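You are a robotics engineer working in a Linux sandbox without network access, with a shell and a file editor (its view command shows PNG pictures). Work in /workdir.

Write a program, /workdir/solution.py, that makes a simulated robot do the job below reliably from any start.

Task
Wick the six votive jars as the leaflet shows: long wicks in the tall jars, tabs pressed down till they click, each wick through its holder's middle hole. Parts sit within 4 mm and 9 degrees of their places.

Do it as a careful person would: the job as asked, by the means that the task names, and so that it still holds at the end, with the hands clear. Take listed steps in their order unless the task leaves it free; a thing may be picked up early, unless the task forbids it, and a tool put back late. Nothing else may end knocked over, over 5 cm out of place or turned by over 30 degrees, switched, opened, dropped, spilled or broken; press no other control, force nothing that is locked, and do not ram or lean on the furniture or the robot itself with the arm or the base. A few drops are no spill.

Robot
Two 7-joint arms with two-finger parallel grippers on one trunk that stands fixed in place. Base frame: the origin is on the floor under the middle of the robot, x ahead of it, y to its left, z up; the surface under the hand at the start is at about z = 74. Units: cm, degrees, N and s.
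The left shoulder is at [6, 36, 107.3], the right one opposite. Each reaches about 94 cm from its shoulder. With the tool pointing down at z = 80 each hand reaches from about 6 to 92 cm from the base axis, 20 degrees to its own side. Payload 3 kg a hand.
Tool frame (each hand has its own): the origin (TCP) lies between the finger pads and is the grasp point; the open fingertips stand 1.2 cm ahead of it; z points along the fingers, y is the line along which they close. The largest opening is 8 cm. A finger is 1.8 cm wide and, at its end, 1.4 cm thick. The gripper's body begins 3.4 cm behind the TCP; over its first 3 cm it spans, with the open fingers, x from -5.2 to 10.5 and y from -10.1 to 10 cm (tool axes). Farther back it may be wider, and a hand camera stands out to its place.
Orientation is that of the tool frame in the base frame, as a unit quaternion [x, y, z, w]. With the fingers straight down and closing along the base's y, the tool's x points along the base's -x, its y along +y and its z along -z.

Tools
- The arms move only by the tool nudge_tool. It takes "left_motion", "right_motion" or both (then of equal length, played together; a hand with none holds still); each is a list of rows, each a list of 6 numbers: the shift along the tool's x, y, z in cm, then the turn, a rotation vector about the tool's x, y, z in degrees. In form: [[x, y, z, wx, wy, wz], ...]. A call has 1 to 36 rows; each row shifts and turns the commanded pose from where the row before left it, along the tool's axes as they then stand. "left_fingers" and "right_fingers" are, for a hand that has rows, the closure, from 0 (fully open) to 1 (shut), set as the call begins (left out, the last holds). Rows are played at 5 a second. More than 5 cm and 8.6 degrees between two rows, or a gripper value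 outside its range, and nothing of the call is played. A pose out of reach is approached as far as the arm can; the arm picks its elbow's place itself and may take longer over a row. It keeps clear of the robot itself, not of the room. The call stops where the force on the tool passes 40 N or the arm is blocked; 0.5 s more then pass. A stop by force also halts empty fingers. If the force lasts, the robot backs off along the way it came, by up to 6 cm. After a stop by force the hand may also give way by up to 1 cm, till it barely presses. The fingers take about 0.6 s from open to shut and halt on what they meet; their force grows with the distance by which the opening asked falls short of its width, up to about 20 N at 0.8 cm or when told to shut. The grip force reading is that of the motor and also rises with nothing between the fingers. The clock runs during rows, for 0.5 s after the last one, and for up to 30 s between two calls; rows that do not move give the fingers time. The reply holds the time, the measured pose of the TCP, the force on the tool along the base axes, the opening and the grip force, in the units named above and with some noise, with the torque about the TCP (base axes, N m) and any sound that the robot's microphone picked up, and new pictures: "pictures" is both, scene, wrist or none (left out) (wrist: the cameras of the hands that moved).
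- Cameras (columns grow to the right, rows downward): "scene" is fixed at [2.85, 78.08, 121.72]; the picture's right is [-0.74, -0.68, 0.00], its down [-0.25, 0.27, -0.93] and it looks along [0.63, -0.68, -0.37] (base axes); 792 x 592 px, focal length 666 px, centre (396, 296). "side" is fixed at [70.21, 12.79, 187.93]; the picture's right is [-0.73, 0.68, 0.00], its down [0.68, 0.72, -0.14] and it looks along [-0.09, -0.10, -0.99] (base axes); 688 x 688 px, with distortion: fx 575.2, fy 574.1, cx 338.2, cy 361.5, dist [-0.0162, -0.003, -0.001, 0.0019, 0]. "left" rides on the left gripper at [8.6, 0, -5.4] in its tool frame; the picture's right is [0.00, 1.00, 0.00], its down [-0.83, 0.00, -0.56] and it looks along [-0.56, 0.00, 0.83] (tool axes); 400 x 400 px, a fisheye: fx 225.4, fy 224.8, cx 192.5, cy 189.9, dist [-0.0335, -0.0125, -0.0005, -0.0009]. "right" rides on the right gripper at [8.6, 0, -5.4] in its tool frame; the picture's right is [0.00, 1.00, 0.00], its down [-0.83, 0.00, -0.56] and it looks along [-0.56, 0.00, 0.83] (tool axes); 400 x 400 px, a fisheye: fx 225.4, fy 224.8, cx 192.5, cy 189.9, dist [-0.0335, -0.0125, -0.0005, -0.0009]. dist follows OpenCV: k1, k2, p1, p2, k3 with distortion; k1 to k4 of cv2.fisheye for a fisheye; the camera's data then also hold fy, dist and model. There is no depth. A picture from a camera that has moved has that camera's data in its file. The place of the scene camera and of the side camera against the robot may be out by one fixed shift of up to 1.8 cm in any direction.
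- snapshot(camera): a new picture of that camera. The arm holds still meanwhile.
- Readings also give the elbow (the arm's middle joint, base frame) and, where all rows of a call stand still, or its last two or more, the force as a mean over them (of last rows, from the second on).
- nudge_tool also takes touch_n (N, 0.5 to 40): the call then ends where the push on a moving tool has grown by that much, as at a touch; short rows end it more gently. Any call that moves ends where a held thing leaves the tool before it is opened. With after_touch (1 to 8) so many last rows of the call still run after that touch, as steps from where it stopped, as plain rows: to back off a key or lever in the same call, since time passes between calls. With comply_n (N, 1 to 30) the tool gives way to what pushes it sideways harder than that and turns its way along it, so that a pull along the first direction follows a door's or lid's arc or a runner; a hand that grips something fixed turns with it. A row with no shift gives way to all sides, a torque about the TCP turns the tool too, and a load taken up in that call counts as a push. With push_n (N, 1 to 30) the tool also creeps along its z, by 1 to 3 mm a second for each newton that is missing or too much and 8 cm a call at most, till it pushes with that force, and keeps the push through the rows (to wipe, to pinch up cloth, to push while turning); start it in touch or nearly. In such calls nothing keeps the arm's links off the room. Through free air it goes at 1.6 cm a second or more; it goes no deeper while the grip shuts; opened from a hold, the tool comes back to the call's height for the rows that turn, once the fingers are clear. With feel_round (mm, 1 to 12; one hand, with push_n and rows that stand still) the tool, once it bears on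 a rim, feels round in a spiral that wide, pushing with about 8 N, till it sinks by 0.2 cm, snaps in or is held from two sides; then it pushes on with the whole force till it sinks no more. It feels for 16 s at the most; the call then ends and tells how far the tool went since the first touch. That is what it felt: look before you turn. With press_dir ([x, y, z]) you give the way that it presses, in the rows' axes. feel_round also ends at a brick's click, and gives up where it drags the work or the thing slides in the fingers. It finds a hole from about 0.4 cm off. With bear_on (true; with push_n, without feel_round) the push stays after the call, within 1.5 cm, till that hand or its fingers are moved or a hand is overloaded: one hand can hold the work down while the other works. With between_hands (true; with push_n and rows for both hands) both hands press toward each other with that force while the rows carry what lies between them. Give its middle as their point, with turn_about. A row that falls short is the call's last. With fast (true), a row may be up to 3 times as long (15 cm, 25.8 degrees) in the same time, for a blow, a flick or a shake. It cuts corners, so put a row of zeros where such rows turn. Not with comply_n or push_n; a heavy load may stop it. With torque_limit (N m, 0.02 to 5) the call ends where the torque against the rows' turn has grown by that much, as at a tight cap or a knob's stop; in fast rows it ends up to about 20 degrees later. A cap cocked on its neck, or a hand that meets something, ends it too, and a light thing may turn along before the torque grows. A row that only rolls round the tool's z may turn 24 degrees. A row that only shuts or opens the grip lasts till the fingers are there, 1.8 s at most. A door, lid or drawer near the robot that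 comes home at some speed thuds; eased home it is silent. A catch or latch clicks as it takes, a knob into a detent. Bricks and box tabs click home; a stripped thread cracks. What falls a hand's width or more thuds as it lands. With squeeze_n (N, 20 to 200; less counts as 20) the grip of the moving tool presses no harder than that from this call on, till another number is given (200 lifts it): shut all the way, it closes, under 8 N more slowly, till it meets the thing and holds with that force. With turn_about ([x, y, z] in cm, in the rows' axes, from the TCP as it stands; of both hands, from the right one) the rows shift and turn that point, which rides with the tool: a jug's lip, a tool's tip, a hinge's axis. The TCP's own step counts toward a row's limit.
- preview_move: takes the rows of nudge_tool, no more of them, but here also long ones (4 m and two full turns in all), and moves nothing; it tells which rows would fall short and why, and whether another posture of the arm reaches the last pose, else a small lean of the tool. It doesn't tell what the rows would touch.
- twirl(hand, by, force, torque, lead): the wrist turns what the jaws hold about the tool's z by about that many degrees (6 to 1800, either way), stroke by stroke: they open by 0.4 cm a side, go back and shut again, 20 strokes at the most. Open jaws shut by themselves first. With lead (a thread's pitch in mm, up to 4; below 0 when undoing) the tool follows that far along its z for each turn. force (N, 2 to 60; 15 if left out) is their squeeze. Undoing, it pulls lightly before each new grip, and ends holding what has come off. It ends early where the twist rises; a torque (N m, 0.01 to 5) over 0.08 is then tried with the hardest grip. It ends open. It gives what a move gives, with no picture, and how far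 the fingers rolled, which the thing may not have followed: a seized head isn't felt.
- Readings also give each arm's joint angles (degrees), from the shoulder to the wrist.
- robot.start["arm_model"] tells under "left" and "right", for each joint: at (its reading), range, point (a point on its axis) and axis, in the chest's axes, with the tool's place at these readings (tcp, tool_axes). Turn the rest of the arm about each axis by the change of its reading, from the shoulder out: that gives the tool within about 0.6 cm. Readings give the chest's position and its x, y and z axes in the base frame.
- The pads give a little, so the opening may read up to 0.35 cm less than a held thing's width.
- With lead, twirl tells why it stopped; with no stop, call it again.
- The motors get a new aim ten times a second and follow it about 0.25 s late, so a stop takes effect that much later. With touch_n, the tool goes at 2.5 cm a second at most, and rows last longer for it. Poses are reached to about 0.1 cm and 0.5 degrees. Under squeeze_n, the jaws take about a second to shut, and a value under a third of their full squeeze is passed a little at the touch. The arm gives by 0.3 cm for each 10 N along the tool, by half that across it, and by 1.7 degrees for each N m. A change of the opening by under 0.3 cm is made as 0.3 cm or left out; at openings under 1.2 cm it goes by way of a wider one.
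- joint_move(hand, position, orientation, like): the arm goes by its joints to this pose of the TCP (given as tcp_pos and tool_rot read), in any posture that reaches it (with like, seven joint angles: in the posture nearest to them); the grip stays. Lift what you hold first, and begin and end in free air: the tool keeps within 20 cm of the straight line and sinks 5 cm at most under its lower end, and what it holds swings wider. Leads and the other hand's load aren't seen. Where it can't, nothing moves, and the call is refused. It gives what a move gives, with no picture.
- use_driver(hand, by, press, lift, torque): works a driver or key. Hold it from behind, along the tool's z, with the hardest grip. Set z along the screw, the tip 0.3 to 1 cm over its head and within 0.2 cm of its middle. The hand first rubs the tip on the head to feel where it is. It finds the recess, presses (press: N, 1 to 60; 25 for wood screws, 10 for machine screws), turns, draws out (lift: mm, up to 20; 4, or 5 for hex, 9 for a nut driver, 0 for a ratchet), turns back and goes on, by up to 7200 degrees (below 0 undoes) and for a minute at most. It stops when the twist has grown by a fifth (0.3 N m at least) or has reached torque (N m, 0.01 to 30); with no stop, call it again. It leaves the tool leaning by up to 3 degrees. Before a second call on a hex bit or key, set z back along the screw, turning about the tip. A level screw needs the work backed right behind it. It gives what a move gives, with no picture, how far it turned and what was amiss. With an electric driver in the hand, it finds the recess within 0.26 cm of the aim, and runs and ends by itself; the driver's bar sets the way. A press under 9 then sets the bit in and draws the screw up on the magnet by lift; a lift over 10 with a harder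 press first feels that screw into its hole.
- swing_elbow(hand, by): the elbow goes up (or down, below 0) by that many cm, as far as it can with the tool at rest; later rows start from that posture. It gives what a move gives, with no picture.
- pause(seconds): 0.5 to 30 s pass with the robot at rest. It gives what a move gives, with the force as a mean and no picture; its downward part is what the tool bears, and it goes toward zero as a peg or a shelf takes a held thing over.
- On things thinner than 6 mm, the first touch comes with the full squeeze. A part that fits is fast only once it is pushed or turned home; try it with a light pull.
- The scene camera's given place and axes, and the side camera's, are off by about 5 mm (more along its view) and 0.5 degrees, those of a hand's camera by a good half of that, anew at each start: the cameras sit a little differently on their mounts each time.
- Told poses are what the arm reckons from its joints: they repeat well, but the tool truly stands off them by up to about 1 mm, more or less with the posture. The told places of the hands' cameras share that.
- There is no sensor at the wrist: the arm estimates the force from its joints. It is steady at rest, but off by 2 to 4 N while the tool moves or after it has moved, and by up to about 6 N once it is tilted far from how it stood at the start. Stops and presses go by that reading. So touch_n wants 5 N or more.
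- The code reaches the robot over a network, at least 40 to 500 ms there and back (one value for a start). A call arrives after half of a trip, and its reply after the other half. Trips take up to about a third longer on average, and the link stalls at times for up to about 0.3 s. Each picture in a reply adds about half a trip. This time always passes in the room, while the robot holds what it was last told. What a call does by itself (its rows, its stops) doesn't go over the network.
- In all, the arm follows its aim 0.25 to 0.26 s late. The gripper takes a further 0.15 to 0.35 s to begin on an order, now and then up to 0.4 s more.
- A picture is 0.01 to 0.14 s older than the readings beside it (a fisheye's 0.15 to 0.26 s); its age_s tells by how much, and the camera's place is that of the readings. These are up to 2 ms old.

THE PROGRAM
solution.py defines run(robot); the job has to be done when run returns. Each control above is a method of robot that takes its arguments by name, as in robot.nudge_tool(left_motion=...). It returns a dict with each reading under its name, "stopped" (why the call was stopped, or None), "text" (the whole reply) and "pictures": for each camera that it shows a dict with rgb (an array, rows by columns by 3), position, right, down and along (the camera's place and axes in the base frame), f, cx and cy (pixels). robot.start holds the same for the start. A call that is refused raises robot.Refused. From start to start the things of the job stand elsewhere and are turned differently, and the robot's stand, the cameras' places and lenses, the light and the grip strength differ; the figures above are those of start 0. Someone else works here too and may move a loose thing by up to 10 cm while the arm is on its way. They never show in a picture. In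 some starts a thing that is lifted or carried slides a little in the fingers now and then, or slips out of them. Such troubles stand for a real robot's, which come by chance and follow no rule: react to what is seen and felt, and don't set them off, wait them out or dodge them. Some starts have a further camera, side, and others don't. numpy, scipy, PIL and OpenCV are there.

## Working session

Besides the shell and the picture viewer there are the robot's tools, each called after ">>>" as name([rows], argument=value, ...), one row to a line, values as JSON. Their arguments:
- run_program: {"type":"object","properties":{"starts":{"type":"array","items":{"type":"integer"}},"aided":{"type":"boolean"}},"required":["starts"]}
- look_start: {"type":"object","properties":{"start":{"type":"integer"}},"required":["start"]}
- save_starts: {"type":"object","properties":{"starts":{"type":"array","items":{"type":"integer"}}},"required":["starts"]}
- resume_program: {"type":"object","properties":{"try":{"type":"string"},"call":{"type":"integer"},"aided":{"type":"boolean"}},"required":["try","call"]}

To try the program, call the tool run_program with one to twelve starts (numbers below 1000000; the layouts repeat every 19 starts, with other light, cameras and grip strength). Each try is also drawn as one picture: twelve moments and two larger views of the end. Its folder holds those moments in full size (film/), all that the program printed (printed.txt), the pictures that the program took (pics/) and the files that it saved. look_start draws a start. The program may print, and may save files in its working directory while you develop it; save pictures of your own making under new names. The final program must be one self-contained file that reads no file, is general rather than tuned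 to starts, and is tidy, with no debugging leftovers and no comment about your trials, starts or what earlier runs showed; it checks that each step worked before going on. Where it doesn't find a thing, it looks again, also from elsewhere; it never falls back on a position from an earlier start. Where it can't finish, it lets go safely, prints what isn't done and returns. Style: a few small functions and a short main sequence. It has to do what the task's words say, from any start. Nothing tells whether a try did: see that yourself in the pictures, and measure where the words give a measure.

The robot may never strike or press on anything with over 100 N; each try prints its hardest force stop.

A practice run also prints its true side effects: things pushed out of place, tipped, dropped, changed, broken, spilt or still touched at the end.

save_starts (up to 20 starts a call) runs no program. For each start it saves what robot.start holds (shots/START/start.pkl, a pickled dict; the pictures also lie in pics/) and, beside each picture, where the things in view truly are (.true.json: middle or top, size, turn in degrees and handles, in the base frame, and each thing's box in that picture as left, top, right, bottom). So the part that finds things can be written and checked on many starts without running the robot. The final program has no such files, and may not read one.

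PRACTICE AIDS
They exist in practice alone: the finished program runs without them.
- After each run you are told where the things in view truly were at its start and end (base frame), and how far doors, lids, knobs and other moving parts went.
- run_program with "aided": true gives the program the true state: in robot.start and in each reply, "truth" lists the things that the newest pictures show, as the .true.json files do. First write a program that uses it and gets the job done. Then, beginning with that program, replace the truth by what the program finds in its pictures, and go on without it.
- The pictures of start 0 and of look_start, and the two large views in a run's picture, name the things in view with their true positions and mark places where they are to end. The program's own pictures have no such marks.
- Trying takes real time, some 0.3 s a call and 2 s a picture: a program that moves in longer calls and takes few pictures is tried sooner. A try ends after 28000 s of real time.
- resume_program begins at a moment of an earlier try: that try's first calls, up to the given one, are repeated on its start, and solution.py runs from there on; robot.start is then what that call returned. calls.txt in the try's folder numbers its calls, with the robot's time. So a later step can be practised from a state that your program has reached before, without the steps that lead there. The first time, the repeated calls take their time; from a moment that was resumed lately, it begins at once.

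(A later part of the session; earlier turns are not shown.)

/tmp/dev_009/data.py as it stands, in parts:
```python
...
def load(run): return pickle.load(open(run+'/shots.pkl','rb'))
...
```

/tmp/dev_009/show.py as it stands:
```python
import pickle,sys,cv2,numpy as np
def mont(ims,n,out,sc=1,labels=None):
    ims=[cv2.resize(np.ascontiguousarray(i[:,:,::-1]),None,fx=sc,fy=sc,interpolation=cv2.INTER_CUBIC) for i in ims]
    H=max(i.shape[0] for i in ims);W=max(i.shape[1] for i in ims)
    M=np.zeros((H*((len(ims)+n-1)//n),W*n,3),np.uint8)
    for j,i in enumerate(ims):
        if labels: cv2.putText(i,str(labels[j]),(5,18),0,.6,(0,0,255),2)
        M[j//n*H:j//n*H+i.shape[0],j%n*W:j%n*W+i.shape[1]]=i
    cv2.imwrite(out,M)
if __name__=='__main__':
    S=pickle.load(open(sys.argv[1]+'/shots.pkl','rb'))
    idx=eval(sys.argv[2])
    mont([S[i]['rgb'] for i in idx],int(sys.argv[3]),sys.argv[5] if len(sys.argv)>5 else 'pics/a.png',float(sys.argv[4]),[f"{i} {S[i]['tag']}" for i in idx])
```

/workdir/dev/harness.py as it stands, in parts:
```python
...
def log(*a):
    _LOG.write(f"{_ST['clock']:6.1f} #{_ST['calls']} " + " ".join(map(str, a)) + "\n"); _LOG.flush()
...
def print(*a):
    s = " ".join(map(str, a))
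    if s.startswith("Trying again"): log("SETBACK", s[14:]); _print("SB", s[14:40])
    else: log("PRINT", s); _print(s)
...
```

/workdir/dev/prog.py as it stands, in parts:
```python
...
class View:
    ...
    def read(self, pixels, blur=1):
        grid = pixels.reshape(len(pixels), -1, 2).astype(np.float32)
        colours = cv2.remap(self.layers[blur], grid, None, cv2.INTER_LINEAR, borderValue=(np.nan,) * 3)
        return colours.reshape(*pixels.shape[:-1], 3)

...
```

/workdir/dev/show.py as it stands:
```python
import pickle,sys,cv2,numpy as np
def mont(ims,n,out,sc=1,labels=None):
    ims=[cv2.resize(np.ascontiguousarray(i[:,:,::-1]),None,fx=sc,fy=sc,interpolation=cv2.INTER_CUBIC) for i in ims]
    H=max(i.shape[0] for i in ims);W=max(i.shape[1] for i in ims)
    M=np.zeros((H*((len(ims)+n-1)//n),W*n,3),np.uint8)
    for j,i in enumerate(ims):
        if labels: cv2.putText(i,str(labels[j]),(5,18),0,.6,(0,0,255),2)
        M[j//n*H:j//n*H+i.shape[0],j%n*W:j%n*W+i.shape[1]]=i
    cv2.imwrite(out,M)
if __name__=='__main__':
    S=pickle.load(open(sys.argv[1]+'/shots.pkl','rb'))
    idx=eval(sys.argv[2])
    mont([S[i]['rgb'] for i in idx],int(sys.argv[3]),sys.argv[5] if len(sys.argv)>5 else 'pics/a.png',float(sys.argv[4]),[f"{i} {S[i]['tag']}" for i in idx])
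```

```bash
cd /workdir/dev && cat harness.py mk.sh ed.py rep.sh ev.sh ts.sh; ls; ls ../runs | tail -30
```

```text
# ================= development harness (not part of the final program)
import pickle as _pk, sys as _sys, time as _time, traceback as _tb
np.set_printoptions(precision=2, suppress=True, linewidth=220)
_LOG = open("log.txt", "w"); _SH = []; _ST = {"truth": None, "clock": 0, "calls": 0, "t0": _time.time()}
def log(*a):
    _LOG.write(f"{_ST['clock']:6.1f} #{_ST['calls']} " + " ".join(map(str, a)) + "\n"); _LOG.flush()
def _name(kind):
    return {"tall jar": "tall", "short jar": "short votive", "long wick": "long", "short wick": "short wick", "holder": "holder", "board": "board"}.get(kind, "?")
def _true(part):
    T = [t for t in _ST["truth"] or [] if _name(part.kind) in t["name"]]
    return min(T, key=lambda t: np.linalg.norm(np.array(t["centre"]) - _mid(part))) if T else None
def _mid(p):
    return p.point([0, 0, -1.1]) if p.kind == "board" else middle(p)
def D(p):
    if p is None: return "None"
    s = f"<{p.kind} {_mid(p)} y{p.yaw:.0f} l{p.lean:.0f} s{p.score:.2f}"
    t = _true(p)
    if t:
        s += f" | err {_mid(p) - t['centre']}"
        if not is_round(p): s += f" dy{wrap(p.yaw - t['yaw'], 180):.0f}"
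        if t["tilt"] or p.lean > 1: s += f" tilt{t['tilt']}"
    return s + ">"
class _Proxy:
    def __init__(s, robot):
        s.r, s.start, s.Refused = robot, robot.start, robot.Refused
        _ST["truth"] = robot.start.get("truth")
    def __getattr__(s, name):
        f = getattr(s.r, name)
        def call(**k):
            _ST["calls"] += 1
            if _ST["calls"] > OPT.get("calls", 900) or _time.time() - _ST["t0"] > OPT.get("wall", 2100): raise KeyboardInterrupt("cap")
            m = [n for n in ("left", "right") if n + "_motion" in k]
            if name == "nudge_tool" and _ST.get("drop") is not None and "touch_n" not in k and any(any(r) for r in k[m[0] + "_motion"]):
                rows = k[m[0] + "_motion"]
                if len(rows) > _ST["drop"]:
                    n = _ST["drop"]; _ST["drop"] = None; log("   DROP")
                    if n: f(**{m[0] + "_motion": rows[:n]})
                    w = _ST["reply"][m[0] + "_gripper_width"]
                    f(**{m[0] + "_motion": [[0] * 3 + list(_RNG.normal(0, 2, 3))] + [[0] * 6] * 3, m[0] + "_fingers": max(0, 1 - (w + 1.6) / 8)})
                    r = f(**{m[0] + "_motion": [[0, 0, -1, 0, 0, 0]] * 2 + [[0] * 6] * 3})
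                    r = f(**{m[0] + "_motion": [[0] * 6] * 4, m[0] + "_fingers": 1})
                    r["stopped"] = "the held thing left the tool"; _ST["reply"] = r
                    if r.get("truth"): _ST["truth"] = r["truth"]
                    return r
                _ST["drop"] -= len(rows)
            if name == "joint_move": log("JOINT", k, _ST["reply"][k["hand"] + "_joint angles"])
            r = f(**k)
            if name == "preview_move":
                if "fall short" in r["text"]: log("   preview short", r["text"][:400].replace("\n", " | "))
                return r
            _ST["clock"] = r.get("clock", _ST["clock"]); _ST["reply"] = r
            if r.get("truth"):
                if _ST["truth"] and len(r["truth"]) != 16: log("   truth has", len(r["truth"]))
                _ST["truth"] = r["truth"]
            ex = [l for l in r["text"].split("\n") if not l.startswith(("left", "right", "chest", "clock", "stopped in row", "truth", "stops so far"))]
            if "out of reach" in r["text"]: ex += [l for l in r["text"].split("\n") if "out of reach" in l]
            if ex or (r["stopped"] and "as much as was asked" not in r["stopped"]): log("   !!", [e[:200] for e in ex], (r["stopped"] or "")[:90])
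            return r
        return call
_RNG = np.random.default_rng(int(_time.time() * 1e6) % 2 ** 31)
def _arm_drop(g):
    kind = family(g.part.kind); share = OPT.get("drops", {}).get(kind, 0)
    if not g.part.stray and g.part.lean < 6 and _RNG.random() < share and _ST.setdefault("drops", 0) < OPT.get("most", 6):
        _ST["drop"] = int(_RNG.integers(2, 13)); _ST["drops"] += 1
def _wrap(owner, name, before=None, after=None):
    get = (lambda: globals()[name]) if owner is None else (lambda: getattr(owner, name))
    f = get()
    def g(*a, **k):
        if before: before(*a, **k)
        r = f(*a, **k)
        if after: after(r, *a, **k)
        return r
    if owner is None: globals()[name] = g
    else: setattr(owner, name, g)
    for key, v in list(FITTING.items()):
        if v is f: FITTING[key] = g
def _caller():
    return "/".join(f.name for f in _tb.extract_stack()[:-3] if f.name not in ("g", "run", "<module>", "supply", "<listcomp>", "call") and "solution" in f.filename)
def _shot(v, arm, *a):
    d = dict(v.picture); d.update(tag=_caller(), cam=arm.name, mount=arm.mount.copy(), gap=arm.gap, call=_ST["calls"], aim=arm.aim.copy(), scene=_ST.get("scene"),
                                  read={a: b for a, b in _ST["reply"].items() if a not in ("pictures", "text")})
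    _SH.append(d); log("   shot", len(_SH) - 1, arm.name, arm.aim, d["tag"])
_wrap(Arm, "look_from", after=_shot)
_wrap(None, "confirm", after=lambda r, v, t, *a: log("   confirm", D(t), "->", D(r)))
_wrap(None, "calibrate", after=lambda r, v, rack: log("calibrate", r, len(v), v[0].mount[:3], np.degrees(v[0].mount[3:])))
_wrap(None, "map_table", after=lambda r, sc, v: log("map", r, *("\n      " + D(t) for t in sc.things()[1:] if t.kind in LENGTH or t.kind == "board")))
_wrap(None, "take_stock", after=lambda r, arms, sc: log("stock", *("\n      " + D(t) for t in sc.things()[1:] if t.kind in LENGTH or t.kind in ("board", "holder"))))
_wrap(None, "pick", before=lambda g: log("PICK", g.arm.name, D(g.part), g.spot, g.pose, "gap", round(g.gap, 2), "skew", g.skew, "cost", round(g.cost, 1)),
      after=lambda r, g: (log("   got", round(g.arm.gap, 2), D(g.arm.held())), _arm_drop(g)))
_wrap(None, "check_load", before=lambda a, v: _ST.update(b=D(a.held())), after=lambda r, a, v: log("   load", _ST["b"], "->", D(a.held())))
_wrap(None, "search", before=lambda a, sc, k, p: (_ST.update(n=len(sc.loose), scene=_dump(sc, Thing(k, p - centre(k), np.eye(3)))), log("SEARCH", k, p, [(t["centre"], t["yaw"], t["tilt"]) for t in _ST["truth"] or [] if _name(k) in t["name"] and apart(t["centre"], p) < 20 and all(np.linalg.norm(t["centre"] - middle(q)) > 0.7 for q in sc.things()[5:])])),
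      after=lambda r, a, sc, k, p: (_ST.update(scene=None), log("SEARCHED", D(sc.loose[-1]) if len(sc.loose) > _ST["n"] else "nothing")))
def _dump(sc, lost):
    t = lambda p: (p.kind, p.pos, p.axes)
    return dict(fixed={k: t(v) for k, v in sc.fixed.items()}, parts=[t(p) for p in sc.things()[len(sc.fixed):]], top=sc.top, lost=t(lost), id=_ST["calls"])
_wrap(None, "likeliest", after=lambda r, *a: log("   likeliest", *("\n        " + D(p) for p in r[:3])))
_wrap(None, "set_down", before=lambda a, g, y: log("SETDOWN", D(g), round(y)))
_wrap(Arm, "lower", after=lambda r, a, h, *x: log("   lower left", round(a.pos[2] - h, 2), np.array(a.reply[a.name + "_wrist_force"]), D(a.held()) if a.load else ""))
_wrap(Arm, "push_down", after=lambda r, a, *x, **k: log("   pushed", x, k, a.pos, a.heard))
for _n in ("seat_jar", "press_wick", "thread_holder"):
    _wrap(None, _n, before=lambda a, st, y: _ST.update(drop=_ST.get("drop")), after=lambda r, a, st, *x, _n=_n: (_ST.update(drop=None), log("DONE", _n)))
_wrap(Arm, "miss", before=lambda a, p, why: log("   miss", a.name, p, why))
_wrap(None, "measure_board", after=lambda r, a: log("board", D(a.scene.fixed["board"])))
_print = print
def print(*a):
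    s = " ".join(map(str, a))
    if s.startswith("Trying again"): log("SETBACK", s[14:]); _print("SB", s[14:40])
    else: log("PRINT", s); _print(s)
def verdict():
    T = _ST["truth"]
    if not T: return
    b = [t for t in T if "board" in t["name"]][0]; B = Thing("board", np.array(b["centre"]), turned(b["yaw"])); bad = []
    P = B.point(POCKETS)
    for t in T:
        c = np.array(t["centre"]); off = apart(P, c).min(); n = t["name"]
        ok = "board" in n or (off < 0.4 and t["tilt"] < 4 and (
            abs(c[2] - 78.9) < .15 if "tall" in n else abs(c[2] - 77.7) < .15 if "short votive" in n else abs(c[2] - 80.5) < .06 if "long" in n
            else min(abs(c[2] - 82.5), abs(c[2] - 80.1)) < .15 and abs(wrap(t["yaw"] - b["yaw"] - 90, 180)) < 6))
        if not ok: bad.append((n, t["centre"], round(off, 2), t["yaw"], t["tilt"]))
    log("VERDICT", bad); print("VERDICT", len(bad), "bad; calls", _ST["calls"], "clock", round(_ST["clock"]))
_run = run
def run(robot):
    try:
        _run(_Proxy(robot))
    except BaseException:
        log(_tb.format_exc()); print("CRASH", _tb.format_exc()[-300:])
    finally:
        verdict(); log("real", round(_time.time() - _ST["t0"]), "cpu", round(_time.process_time()))
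        _pk.dump(_SH, open("shots.pkl", "wb"))
#!/bin/bash
# mk.sh final | mk.sh "OPTIONS dict"
cd /workdir
cat dev/p1.py dev/p2.py dev/p3.py > dev/prog.py
if [ "$1" == final ]; then cp dev/prog.py solution.py; else (cat dev/prog.py; echo; echo "OPT = dict($1)"; cat dev/harness.py) > solution.py; fi
python -c "import ast;ast.parse(open('/workdir/solution.py').read())"
class F:
    def __init__(s,name): s.n='/workdir/dev/'+name; s.p=open(s.n).read()
    def sub(s,a,b,n=1):
        assert s.p.count(a)==n,(s.p.count(a),a)
        s.p=s.p.replace(a,b); return s
    def span(s,a,b,new):
        i=s.p.index(a); j=s.p.index(b,i) if b else len(s.p); s.p=s.p[:i]+new+s.p[j:]; return s
    def __enter__(s): return s
    def __exit__(s,t,*a):
        if t is None: open(s.n,'w').write(s.p)
#!/bin/bash
# rep.sh NNN : short report
for r in /workdir/runs/$1_*; do echo "== $(basename $r) $(tail -1 $r/log.txt)"; grep -E "SETBACK|SEARCH|VERDICT|Error|Interrupt|SETDOWN|preview|DROP|!!" $r/log.txt | grep -v "heard: snap" | cut -c1-${3:-210} | head -${2:-10}; done
#!/bin/bash
# ev.sh RUN : events
grep -E "DROP|SEARCHED|SETBACK|SETDOWN|VERDICT|PICK|DONE" /workdir/runs/$1/log.txt | grep -v "stops so far" | sed -E 's/ +/ /g' | awk '/PICK/{p=$0; if(t){print; next}} /DONE/{if(t)print; t=0; next} /DROP/{if(!t)print p; t=1; next} /SETBACK a part slipped/{t=1; print $1,$2,"slip"; next} /PICK/{next} {t=1; print}' | cut -c1-${2:-175}
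cd /workdir; export OMP_NUM_THREADS=1; python dev/t_search.py "$1" 0 > /tmp/s0 2>&1 & python dev/t_search.py "$1" 1 > /tmp/s1 2>&1; wait; cat /tmp/s0 /tmp/s1 | sort
a1.py
bak
base.py
cam.py
data.py
e1.py
e2.py
e20.py
e21.py
e22.py
e23.py
e24.py
ed.py
ev.py
ev.sh
fake.py
harness.py
mk.sh
mkcases.py
mounts.pkl
p1.py
p2.py
p3.py
prog.py
rep.sh
show.py
t24.py
t_drops.py
t_grey.py
t_jars.py
t_search.py
t_wick.py
t_wick2.py
ts.sh
010_start18
010_start3
010_start4
010_start5
010_start7
010_start9
011_start16
011_start19
011_start20
011_start21
011_start22
011_start23
011_start24
011_start25
011_start26
011_start27
011_start28
011_start30
012_start29
012_start31
012_start32
012_start33
012_start34
012_start35
012_start36
012_start37
012_start38
012_start39
012_start40
012_start41
```

```bash
cd /workdir/dev && cp p1.py p2.py p3.py bak/ && ./ev.sh 012_start41 170 | tail -42; echo; ./ev.sh 012_start32 170 | tail -22
```

```text
1060.6 #402 PICK right <holder [64.17 -1.94 75.34] y17 l12 s0.78 | err [ 0.07 -0.04 -0.06] dy1 tilt12> (0, 0, 0.1) [ 64.28 -1.91 76.78 -72.99 0. ] gap 7.35 skew 0 cost 6.
1076.1 #409 SETBACK the fingers didn't get hold of a holder.
1144.7 #422 SEARCHED <holder [64.19 -1.85 75.37] y-163 l12 s0.78 | err [ 0.09 -0.05 -0.03] dy0 tilt12>
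1158.6 #426 PICK left <holder [64.19 -1.85 75.37] y-163 l12 s0.78 | err [ 0.09 -0.05 -0.03] dy0 tilt12> (0, 0, 0.1) [ 64.3 -1.82 76.8 -72.62 0. ] gap 7.35 skew 0 cost 3.9
1177.8 #434 SETBACK the fingers didn't get hold of a holder.
1241.4 #447 SEARCHED <holder [64.09 -1.8 75.37] y-161 l12 s0.77 | err [-0.01 0. -0.03] dy1 tilt12>
1241.4 #448 PICK left <holder [64.09 -1.8 75.37] y-161 l12 s0.77 | err [-0.01 0. -0.03] dy1 tilt12> (0, 0, 0.1) [ 64.2 -1.77 76.81 -71.5 0. ] gap 7.35 skew 0 cost 5.0
1256.8 #455 SETBACK the fingers didn't get hold of a holder.
1319.4 #468 SEARCHED <holder [64.07 -1.79 75.42] y-160 l12 s0.77 | err [-0.03 0.01 0.02] dy0 tilt12>
1333.8 #472 PICK right <holder [64.07 -1.79 75.42] y-160 l12 s0.77 | err [-0.03 0.01 0.02] dy0 tilt12> (0, 0, -0.1) [64.14 -1.77 76.66 20.02 0. ] gap 2.6 skew 0 cost 6.2
1351.7 #479 SETBACK the fingers didn't get hold of a holder.
1414.1 #492 SEARCHED <holder [64.18 -1.8 75.37] y-160 l12 s0.79 | err [ 0.08 0. -0.03] dy0 tilt12>
1414.1 #493 PICK right <holder [64.18 -1.8 75.37] y-160 l12 s0.79 | err [ 0.08 0. -0.03] dy0 tilt12> (0, 0, -0.1) [ 64.25 -1.79 76.62 200.01 0. ] gap 2.6 skew 0 cost 7.8
1437.7 #500 SETBACK the fingers didn't get hold of a holder.
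1507.7 #514 SEARCHED <holder [64.18 -1.8 75.41] y20 l12 s0.79 | err [ 0.08 -0. 0.01] dy0 tilt12>
1507.7 #515 PICK right <holder [64.18 -1.8 75.41] y20 l12 s0.79 | err [ 0.08 -0. 0.01] dy0 tilt12> (0, 0, -0.1) [64.25 -1.79 76.65 20.29 0. ] gap 2.6 skew 0 cost 7.6
1522.4 #521 SETBACK the fingers didn't get hold of a holder.
1586.6 #534 SEARCHED <holder [64.16 -1.8 75.4 ] y-160 l12 s0.79 | err [ 0.06 -0. 0. ] dy0 tilt12>
1586.6 #535 PICK right <holder [64.16 -1.8 75.4 ] y-160 l12 s0.79 | err [ 0.06 -0. 0. ] dy0 tilt12> (0, 0, -0.1) [ 64.23 -1.78 76.64 200.13 0. ] gap 2.6 skew 0 cost 9.6
1611.1 #541 SETBACK the fingers didn't get hold of a holder.
1682.2 #555 SEARCHED <holder [64.16 -1.79 75.39] y-160 l12 s0.79 | err [ 0.06 0.01 -0.01] dy-0 tilt12>
1697.0 #559 PICK left <holder [64.16 -1.79 75.39] y-160 l12 s0.79 | err [ 0.06 0.01 -0.01] dy-0 tilt12> (0, 0, -0.1) [ 64.06 -1.84 76.77 -160.03 -10. ] gap 2.6 skew 0 cos
1715.0 #566 SETBACK the fingers didn't get hold of a holder.
1784.1 #579 SEARCHED <holder [64.05 -1.81 75.41] y20 l12 s0.77 | err [-0.05 -0.01 0.01] dy0 tilt12>
1784.1 #580 PICK left <holder [64.05 -1.81 75.41] y20 l12 s0.77 | err [-0.05 -0.01 0.01] dy0 tilt12> (2, 0, -0.1) [ 65.96 -1.11 76.23 -134.79 0. ] gap 4.02 skew 25 cost 3
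1796.2 #586 SETDOWN <holder [70. -4. 74.46] y45 l0 s0.00 | err [ 5.2 -1.6 -1.04] dy0 tilt14> -135
1809.5 #597 PICK left <holder [70.2 -3.81 74.46] y45 l0 s0.81 | err [-0. -0.01 -0.04] dy0> (0, 0, -0.1) [70.2 -3.81 75.71 45.45 0. ] gap 2.6 skew 0 cost 0.9
1845.5 #615 DONE thread_holder
1915.9 #651 SETBACK the arm didn't get there.
1915.9 #651 SETDOWN <holder [70. -4. 74.46] y45 l0 s0.00 | err [12.1 -3.2 -2.04] dy35> 45
1957.6 #668 PICK left <holder [70.01 -4.04 74.46] y45 l0 s0.68 | err [ 0.11 -0.04 -0.04] dy-0> (0, 0, -0.1) [70.01 -4.04 75.71 44.78 0. ] gap 2.6 skew 0 cost 0.9
1988.2 #685 DONE thread_holder
1997.7 #688 PICK right <holder [ 61.6 -22.07 76.45] y-169 l0 s0.00 | err [-0. -0.07 -0.05] dy1> (0, 0, -0.1) [ 61.6 -22.07 77.7 10.7 0. ] gap 2.6 skew 0 cost 0.3
2013.1 #696 slip
2086.0 #709 SEARCHED <holder [63.32 -9.01 75.68] y4 l0 s0.81 | err [ 0.12 -0.01 -0.02] dy0>
2100.9 #714 PICK left <holder [57.61 -0.94 76.45] y-169 l0 s0.00 | err [-0.29 -0.14 -0.05] dy1> (0, 0, -0.1) [57.61 -0.94 77.7 10.7 0. ] gap 2.6 skew 0 cost 3.4
2135.4 #732 DONE thread_holder
2160.8 #743 SETDOWN <holder [70. -4. 74.46] y45 l0 s0.00 | err [ 6.8 5. -1.24] dy42> -135
2179.5 #754 PICK left <holder [69.92 -4.13 74.46] y45 l0 s0.81 | err [ 0.02 -0.03 -0.04] dy1> (0, 0, -0.1) [69.92 -4.13 75.71 44.55 0. ] gap 2.6 skew 0 cost 0.9
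2216.8 #773 DONE thread_holder
2237.5 #780 VERDICT []
2237.5 #780 PRINT VERDICT 0 bad; calls 780 clock 2238

1100.9 #468 SETBACK a holder didn't go over its wick.
1100.9 #468 SETDOWN <holder [68. 42. 74.46] y0 l0 s0.00 | err [-0.2 14.9 -8.74] dy83> 0
1128.4 #484 PICK left <holder [68.04 41.98 74.46] y0 l0 s0.69 | err [ 0.14 -0.02 -0.04] dy0> (0, 0, -0.1) [68.04 41.98 75.71 0.12 0. ] gap 2.6 skew 0 cost 0.1
1171.2 #516 SETBACK a holder didn't go over its wick.
1171.2 #516 SETDOWN <holder [68. 42. 74.46] y0 l0 s0.00 | err [-0.2 15.2 -8.64] dy84> 0
1198.3 #532 PICK left <holder [68.08 41.91 74.46] y-0 l0 s0.70 | err [ 0.18 0.01 -0.04] dy-0> (0, 0, -0.1) [68.08 41.91 75.71 -0.19 0. ] gap 2.6 skew 0 cost 0.1
1241.9 #564 SETBACK a holder didn't go over its wick.
1241.9 #564 SETDOWN <holder [68. 42. 74.46] y0 l0 s0.00 | err [-0.3 15.1 -8.54] dy83> 0
1269.2 #580 PICK left <holder [68.09 41.92 74.46] y-0 l0 s0.71 | err [ 0.19 0.02 -0.04] dy-0> (0, 0, -0.1) [68.09 41.92 75.71 -0.04 0. ] gap 2.6 skew 0 cost 0.1
1314.7 #614 SETBACK a holder didn't go over its wick.
1314.7 #614 SETDOWN <holder [68. 42. 74.46] y0 l0 s0.00 | err [-0.3 15. -8.04] dy83 tilt1> 0
1341.5 #629 PICK left <holder [68.09 42.05 74.46] y0 l0 s0.70 | err [ 0.09 0.05 -0.04] dy0> (0, 0, -0.1) [68.09 42.05 75.71 0.16 0. ] gap 2.6 skew 0 cost 0.1
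1371.5 #647 DONE thread_holder
1432.9 #677 SETBACK the fingers didn't get hold of a holder.
1492.1 #690 SEARCHED <holder [63.39 4.12 74.46] y172 l0 s0.78 | err [ 0.09 0.12 -0.04] dy0>
1507.5 #694 PICK left <holder [63.39 4.12 74.46] y172 l0 s0.78 | err [ 0.09 0.12 -0.04] dy0> (0, 0, 0.1) [ 63.39 4.12 75.91 -97.92 0. ] gap 7.35 skew 0 cost 4.6
1523.3 #701 SETDOWN <holder [72. 4. 74.46] y45 l0 s0.00 | err [ 8.5 0. -0.04] dy53> -45
1536.8 #711 PICK left <holder [72.16 4.05 74.46] y46 l0 s0.82 | err [ 0.16 -0.05 -0.04] dy-0> (0, 0, -0.1) [72.16 4.05 75.71 45.75 0. ] gap 2.6 skew 0 cost 1.0
1572.2 #729 DONE thread_holder
1699.5 #767 SEARCHED <holder [66.67 21.89 76.66] y4 l0 s0.69 | err [ 0.07 -0.01 -0.04] dy-1>
1737.9 #778 VERDICT [('small wick holder', [66.6, 21.9, 76.7], np.float64(4.84), -175.0, 0)]
1737.9 #778 PRINT VERDICT 1 bad; calls 778 clock 1738
```

```bash
cd /workdir/dev && cat mkcases.py t_search.py data.py fake.py
```

```text
import sys,glob,re; sys.path.insert(0,'dev')
from data import *
C=[]
for r in sorted(glob.glob('runs/01[1-9]_*')):
    S=load(r); L=open(r+'/log.txt').read().split('\n')
    fresh=[int(re.search(r'#(\d+)',l)[1]) for l in L if 'slipped out' in l]
    for c in fresh:
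        D=[d for d in S if d['scene'] and d['scene']['id']==c]
        first=[d for d in D[:3] if 'examine' not in d['tag']]
        if first: C.append(dict(name=r[5:]+f'#{c}',views=[{k:v for k,v in d.items() if k!='scene'} for d in first],scene=first[0]['scene'],
                                close=[{k:v for k,v in d.items() if k!='scene'} for d in D[len(first):len(first)+3] if 'examine' in d['tag']]))
pickle.dump(C,open('/tmp/cases.pkl','wb')); print(len(C))
import sys,glob,re,time; sys.path.insert(0,'dev')
from data import *
from prog import *
np.set_printoptions(precision=1,suppress=True)
def scene_of(c):
    sc=Scene(); d=c['scene']; sc.fixed={k:Thing(*v) for k,v in d['fixed'].items()}; sc.loose=[Thing(*p) for p in d['parts']]; sc.top=d['top']
    return sc,Thing(*d['lost'])
NAME={"tall jar":"tall","short jar":"short votive","long wick":"long","holder":"holder"}
def truth_of(c,sc,lost):
    T=[t for t in c['views'][0]['read']['truth'] if NAME.get(lost.kind,'?') in t['name']]
    K=[middle(p) for p in sc.loose if p.kind==lost.kind]
    return max(T,key=lambda t:min([np.linalg.norm(k-t['centre']) for k in K],default=0)) if T else None
def show(p,t):
    return f"s{p.score:.2f} l{p.lean:.0f} "+(f"e{np.linalg.norm(middle(p)-t['centre']):.1f}/{middle(p)[2]-t['centre'][2]:.1f}" if t else str(middle(p)))
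if __name__=='__main__':
  C=[c for c in pickle.load(open('/tmp/cases.pkl','rb')) if sys.argv[1] in c['scene']['lost'][0]]
  for c in C[int(sys.argv[2])::2]:
    sc,lost=scene_of(c); t=truth_of(c,sc,lost); t0=time.process_time()
    V=[View(d,d['mount'],d['gap']) for d in c['views']]
    V=unexplained(V,sc)
    g=sweep(V,sc,lost.kind,sc.perches(at_height(middle(lost),BOARD_TOP),17)); t1=time.process_time()
    P=likeliest(V,sc,g)
    W=unexplained([View(d,d['mount'],d['gap']) for d in c['close']],sc)
    Q=[likeliest(W,sc,look_alikes(p))[:1] for p in P[:2]] if W else []
    print(c['name'][9:].ljust(8),t and (t['centre'][2],t['tilt']),f'{t1-t0:.0f}+{time.process_time()-t1:.0f}s',' | '.join(show(p,t) for p in P[:2]),'==>',' | '.join(show(q[0],t) for q in Q if q),flush=True)
import pickle,glob,sys,numpy as np,cv2
sys.path.insert(0,'/workdir/dev')
from show import mont
def load(run): return pickle.load(open(run+'/shots.pkl','rb'))
def tr(d,name): return [t for t in d['read']['truth'] if name in t['name']]
def gap(d): return d['read'][d['cam']+'_gripper_width']
RUNS=sorted(glob.glob('/workdir/runs/00[45]_*'))
def draw(view,pts,im=None,col=(255,0,0),sc=1):
    if im is None: im=cv2.resize(view.picture['rgb'],None,fx=sc,fy=sc,interpolation=cv2.INTER_CUBIC)
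    for p in view.pixels(np.asarray(pts).reshape(-1,3)):
        if np.all(np.abs(p)<2000): cv2.circle(im,tuple(int(round(x)) for x in (p+.5)*sc-.5),1 if sc>2 else 0,col,-1)
    return im
"""kinematic fake: planning test on all layouts"""
import sys,pickle,json,glob,time; sys.path.insert(0,'/workdir/dev')
import prog as P, numpy as np
from scipy.spatial.transform import Rotation as R
np.set_printoptions(precision=1,suppress=True,linewidth=200)
MAPS=pickle.load(open('/tmp/maps.pkl','rb'))
class Fake:
    Refused=RuntimeError
    def __init__(s,start):
        s.start=start; s.pos={n:np.array(start[n+'_tcp_pos']) for n in('left','right')}; s.ax={n:R.from_quat(start[n+'_tool_rot']).as_matrix() for n in s.pos}
        s.gap={n:8. for n in s.pos}; s.calls=0; s.rows=0; s.warn=[]; s.arms={}
    def run(s,n,rows):
        pos,ax,short=s.pos[n].copy(),s.ax[n].copy(),False; arm=s.arms[n]
        for r in rows:
            pos=pos+ax@r[:3]; ax=ax@R.from_rotvec(r[3:],degrees=True).as_matrix()
            pose=np.r_[pos,P.heading(ax[:,1])-90,np.degrees(np.arctan2(-ax[2,0],-ax[2,2]))][None]
            st=arm.stretch(pose)[0]
            if st>70.5 or st<22.5: short=(round(st,1),pose[0])
        return pos,ax,short
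    def preview_move(s,**k):
        n=[n for n in s.pos if n+'_motion' in k][0]; s.calls+=1
        assert len(k[n+'_motion'])<=36
        return {'text':''}
    def nudge_tool(s,**k):
        n=[n for n in s.pos if n+'_motion' in k][0]; s.calls+=1; s.rows+=len(k[n+'_motion'])
        for r in k[n+'_motion']: assert np.linalg.norm(r[:3])<=5 and np.linalg.norm(r[3:])<=8.6,r
        s.pos[n],s.ax[n],short=s.run(n,k[n+'_motion'])
        if short: s.warn.append((n,short))
        if n+'_fingers' in k: s.gap[n]=8*(1-k[n+'_fingers']) or s.width
        d={'stopped':None,'text':'','heard':'snap','pictures':{'left':None,'right':None}}
        for m in s.pos: d.update({m+'_tcp_pos':s.pos[m],m+'_tool_rot':R.from_matrix(s.ax[m]).as_quat(),m+'_gripper_width':s.gap[m],m+'_joint angles':[0]*7})
        return d
def truth(s):
    T={}
    for f in glob.glob(f'/workdir/shots/{s}/pics/*.true.json'):
        for t in json.load(open(f))['things']: T[(t['name'],tuple(t['centre']))]=t
    return list(T.values())
def build(s):
    T=truth(s); sc=P.Scene(); g=lambda n:[t for t in T if n in t['name']]
    b=g('board')[0]; board=P.Thing('board',P.at_height(b['centre'],76.2),P.turned(b['yaw']))
    H=np.array([t['centre'] for t in g('holder')]); rack=P.Thing('rack',P.at_height(H.mean(0),76),P.turned(g('holder')[0]['yaw']+90))
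    W=np.array(sorted((t['centre'] for t in g('long')),key=lambda c:-c[1])); u=P.unit(W[-1]-W[0]); u[2]=0
    strip=P.Thing('strip',P.at_height(W[0]+10*u,76),P.turned(P.heading(u)))
    if s in MAPS: leaf=P.Thing(*MAPS[s][0]['leaflet']); sc.top=MAPS[s][1]
    else:
        leaf=P.Thing('leaflet',board.pos+[31,0,11.1],P.turned(0,60)); d=P.FIELD-board.pos; sc.top=(abs(d[...,0]-15)<35)&(abs(d[...,1])<65)
    sc.fixed.update(board=board,rack=rack,strip=strip,leaflet=leaf)
    jars=[P.Thing(k,P.at_height(t['centre'],74+P.LENGTH[k]),np.eye(3)) for k,n in(('tall jar','tall'),('short jar','short votive')) for t in g(n)]
    wicks=[P.Thing(k,P.at_height(W[0]+4*i*u,75+P.LENGTH[k]),np.eye(3)) for i in range(6) for k in ['long wick' if i<3 else 'short wick']]
    sc.loose=sorted(jars,key=lambda j:P.apart(j.pos,board.pos))+sorted(wicks+[P.holder_in_slot(rack,x) for x in P.RACK_SLOTS],key=lambda p:-P.apart(p.pos,[6,36]))
    sc.stations=P.stations_of(board)
    rb=Fake(pickle.load(open(f'/workdir/shots/{s}/start.pkl','rb')))
    arms=l,r=P.Arm(rb,'left',sc),P.Arm(rb,'right',sc); l.other,r.other=r,l; rb.arms={'left':l,'right':r}
    return rb,arms,sc
LOG=[]
P.View=lambda *a:None
P.confirm=lambda v,t,*a:t
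P.check_load=lambda *a:None
_pick=P.pick
def pick(g):
    g.arm.robot.width=g.width; LOG.append(f"{g.arm.name[0].upper()}{g.pose[3]:.0f}"+(f"/{g.pose[4]:.0f}" if g.pose[4] else '')+(f"[{g.spot[0] or g.spot[2]}]" if g.spot!=P.HANDLING[P.family(g.part.kind)].spots[0][0] else '')); _pick(g)
P.pick=pick
for k,f in list(P.FITTING.items()):
    P.FITTING[k]=lambda a,st,y,f=f:(LOG.append(LOG.pop()+f">{y:.0f}"),f(a,st,y))
_sd=P.set_down
def set_down(a,rest,y):
    LOG.append(f"DOWN{P.middle(rest)[:2]}l{rest.lean:.0f}t{P.pose_for(a.load,rest,y)[4]:.0f}"); _sd(a,rest,y)
    if rest.kind=='holder' and 45<rest.lean<90: a.scene.loose[-1]=P.resting('holder',P.middle(rest),P.turned(rest.yaw),74)
P.set_down=set_down
P.print=lambda s:LOG.append(f"SB({s})")
if __name__=='__main__':
  for s in map(int,sys.argv[1:]) if sys.argv[1:] else range(19):
    rb,arms,sc=build(s); LOG.clear(); t=time.time()
    for p in P.SURVEY[0]+P.SURVEY[1]: arms[0 if p[1]>0 else 1].travel(np.array([*p[:2],104,p[2],-20]))
    P.assemble(arms,sc); P.withdraw(arms)
    print(s,'left',sum(3-len(st.parts) for st in sc.stations),f'{time.time()-t:.0f}s',' '.join(l for i,l in enumerate(LOG) if i>5 or '/' in l or '>' not in l),'WARN' if rb.warn else '',*rb.warn[:3])
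```

```bash
cd /workdir && cat > /tmp/j3.py <<'E'
import sys,glob; sys.path.insert(0,'dev')
from data import *
for r in sorted(glob.glob('runs/012_*')):
    S=load(r); J=np.array([d['read'][d['cam']+'_joint angles'] for d in S]); rel=[i for i,d in enumerate(S) if 'release' in d['tag'] or 'press' in d['tag']]
    print(r[5:],'J1',J[:,0].min().round(),J[:,0].max().round(),'J3',J[:,2].min().round(),J[:,2].max().round(),'rel>55',(abs(J[rel,2])>55).sum(),'of',len(rel), 'joint moves', open(r+'/log.txt').read().count('JOINT'))
E
python /tmp/j3.py; grep -n -E "SEARCH|likeliest|PICK|SETBACK" runs/012_start33/log.txt | tail -22 | cut -c1-190
```

```text
012_start29 J1 -18.0 57.0 J3 -37.0 43.0 rel>55 0 of 19 joint moves 0
012_start31 J1 -26.0 55.0 J3 -41.0 32.0 rel>55 0 of 18 joint moves 0
012_start32 J1 -124.0 54.0 J3 -22.0 137.0 rel>55 1 of 24 joint moves 1
012_start33 J1 -22.0 78.0 J3 -74.0 39.0 rel>55 0 of 19 joint moves 0
012_start34 J1 -20.0 52.0 J3 -24.0 34.0 rel>55 0 of 19 joint moves 0
012_start35 J1 -93.0 104.0 J3 -72.0 132.0 rel>55 0 of 20 joint moves 1
012_start36 J1 -20.0 130.0 J3 -71.0 46.0 rel>55 1 of 19 joint moves 1
012_start37 J1 -24.0 48.0 J3 -27.0 47.0 rel>55 0 of 18 joint moves 0
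012_start38 J1 -36.0 56.0 J3 -19.0 69.0 rel>55 1 of 18 joint moves 0
012_start39 J1 -25.0 59.0 J3 -40.0 49.0 rel>55 0 of 18 joint moves 0
012_start40 J1 -21.0 65.0 J3 -41.0 37.0 rel>55 0 of 19 joint moves 0
012_start41 J1 -20.0 163.0 J3 -129.0 32.0 rel>55 1 of 21 joint moves 1
328:1062.3 #399 SEARCH short wick [92.5 33.   0. ] []
331:1077.1 #404    likeliest 
338:1108.7 #411    likeliest 
343:1135.0 #419    likeliest 
346:1135.0 #419 SEARCHED nothing
347:1135.0 #419 SEARCH short wick [92.5 10.5  0. ] []
350:1144.6 #423    likeliest 
357:1174.9 #430    likeliest 
362:1200.4 #437    likeliest 
364:1200.4 #437 SEARCHED <short wick [80.75 23.21 74.51] y-87 l94 s0.50>
365:1200.4 #438 PICK left <holder [52.15 -1.45 76.45] y163 l0 s0.00 | err [-0.05  0.05 -0.05] dy0> (0, 0, -0.1) [ 52.15  -1.45  77.7  -16.98   0.  ] gap 2.6 skew 0 cost 0.4
371:1217.1 #446 SETBACK a part slipped out of the fingers.
372:1217.1 #446 SEARCH holder [52.29 -1.35 82.2 ] [([52.4, -0.5, 76.5], -21.0, 0)]
376:1239.6 #453    likeliest 
383:1283.1 #459    likeliest 
385:1283.1 #459 SEARCHED <holder [52.54 -0.47 76.46] y-21 l0 s0.83 | err [ 0.14  0.03 -0.04] dy0>
386:1283.1 #460 PICK left <holder [50.9  -5.56 76.45] y163 l0 s0.00 | err [-0.    0.04 -0.05] dy0> (0, 0, -0.1) [ 50.9   -5.56  77.7  -16.98   0.  ] gap 2.6 skew 0 cost 0.4
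399:1316.0 #479 PICK left <holder [49.64 -9.67 76.45] y163 l0 s0.00 | err [-0.06  0.03 -0.05] dy0> (0, 0, -0.1) [ 49.64  -9.67  77.7  -16.98   0.  ] gap 2.6 skew 0 cost 0.4
412:1344.8 #498 PICK left <holder [ 48.38 -13.78  76.45] y163 l0 s0.00 | err [-0.02  0.02 -0.05] dy0> (0, 0, -0.1) [ 48.38 -13.78  77.7  -16.98   0.  ] gap 2.6 skew 0 cost 0.5
425:1374.2 #517 PICK left <holder [ 47.13 -17.9   76.45] y163 l0 s0.00 | err [-0.07  0.   -0.05] dy0> (0, 0, -0.1) [ 47.13 -17.9   77.7  -16.98   0.  ] gap 2.6 skew 0 cost 0.4
438:1401.2 #535 PICK left <holder [52.54 -0.47 76.46] y-21 l0 s0.83 | err [ 0.14  0.03 -0.04] dy0> (0, 0, 0.1) [52.54 -0.47 77.91 69.16  0.  ] gap 7.35 skew 0 cost 3.7
449:1447.0 #555 PICK right <holder [66.08  0.19 74.46] y45 l0 s0.79 | err [ 0.08  0.09 -0.04] dy0> (0, 0, -0.1) [66.08  0.19 75.71 45.47  0.  ] gap 2.6 skew 0 cost 0.5
```

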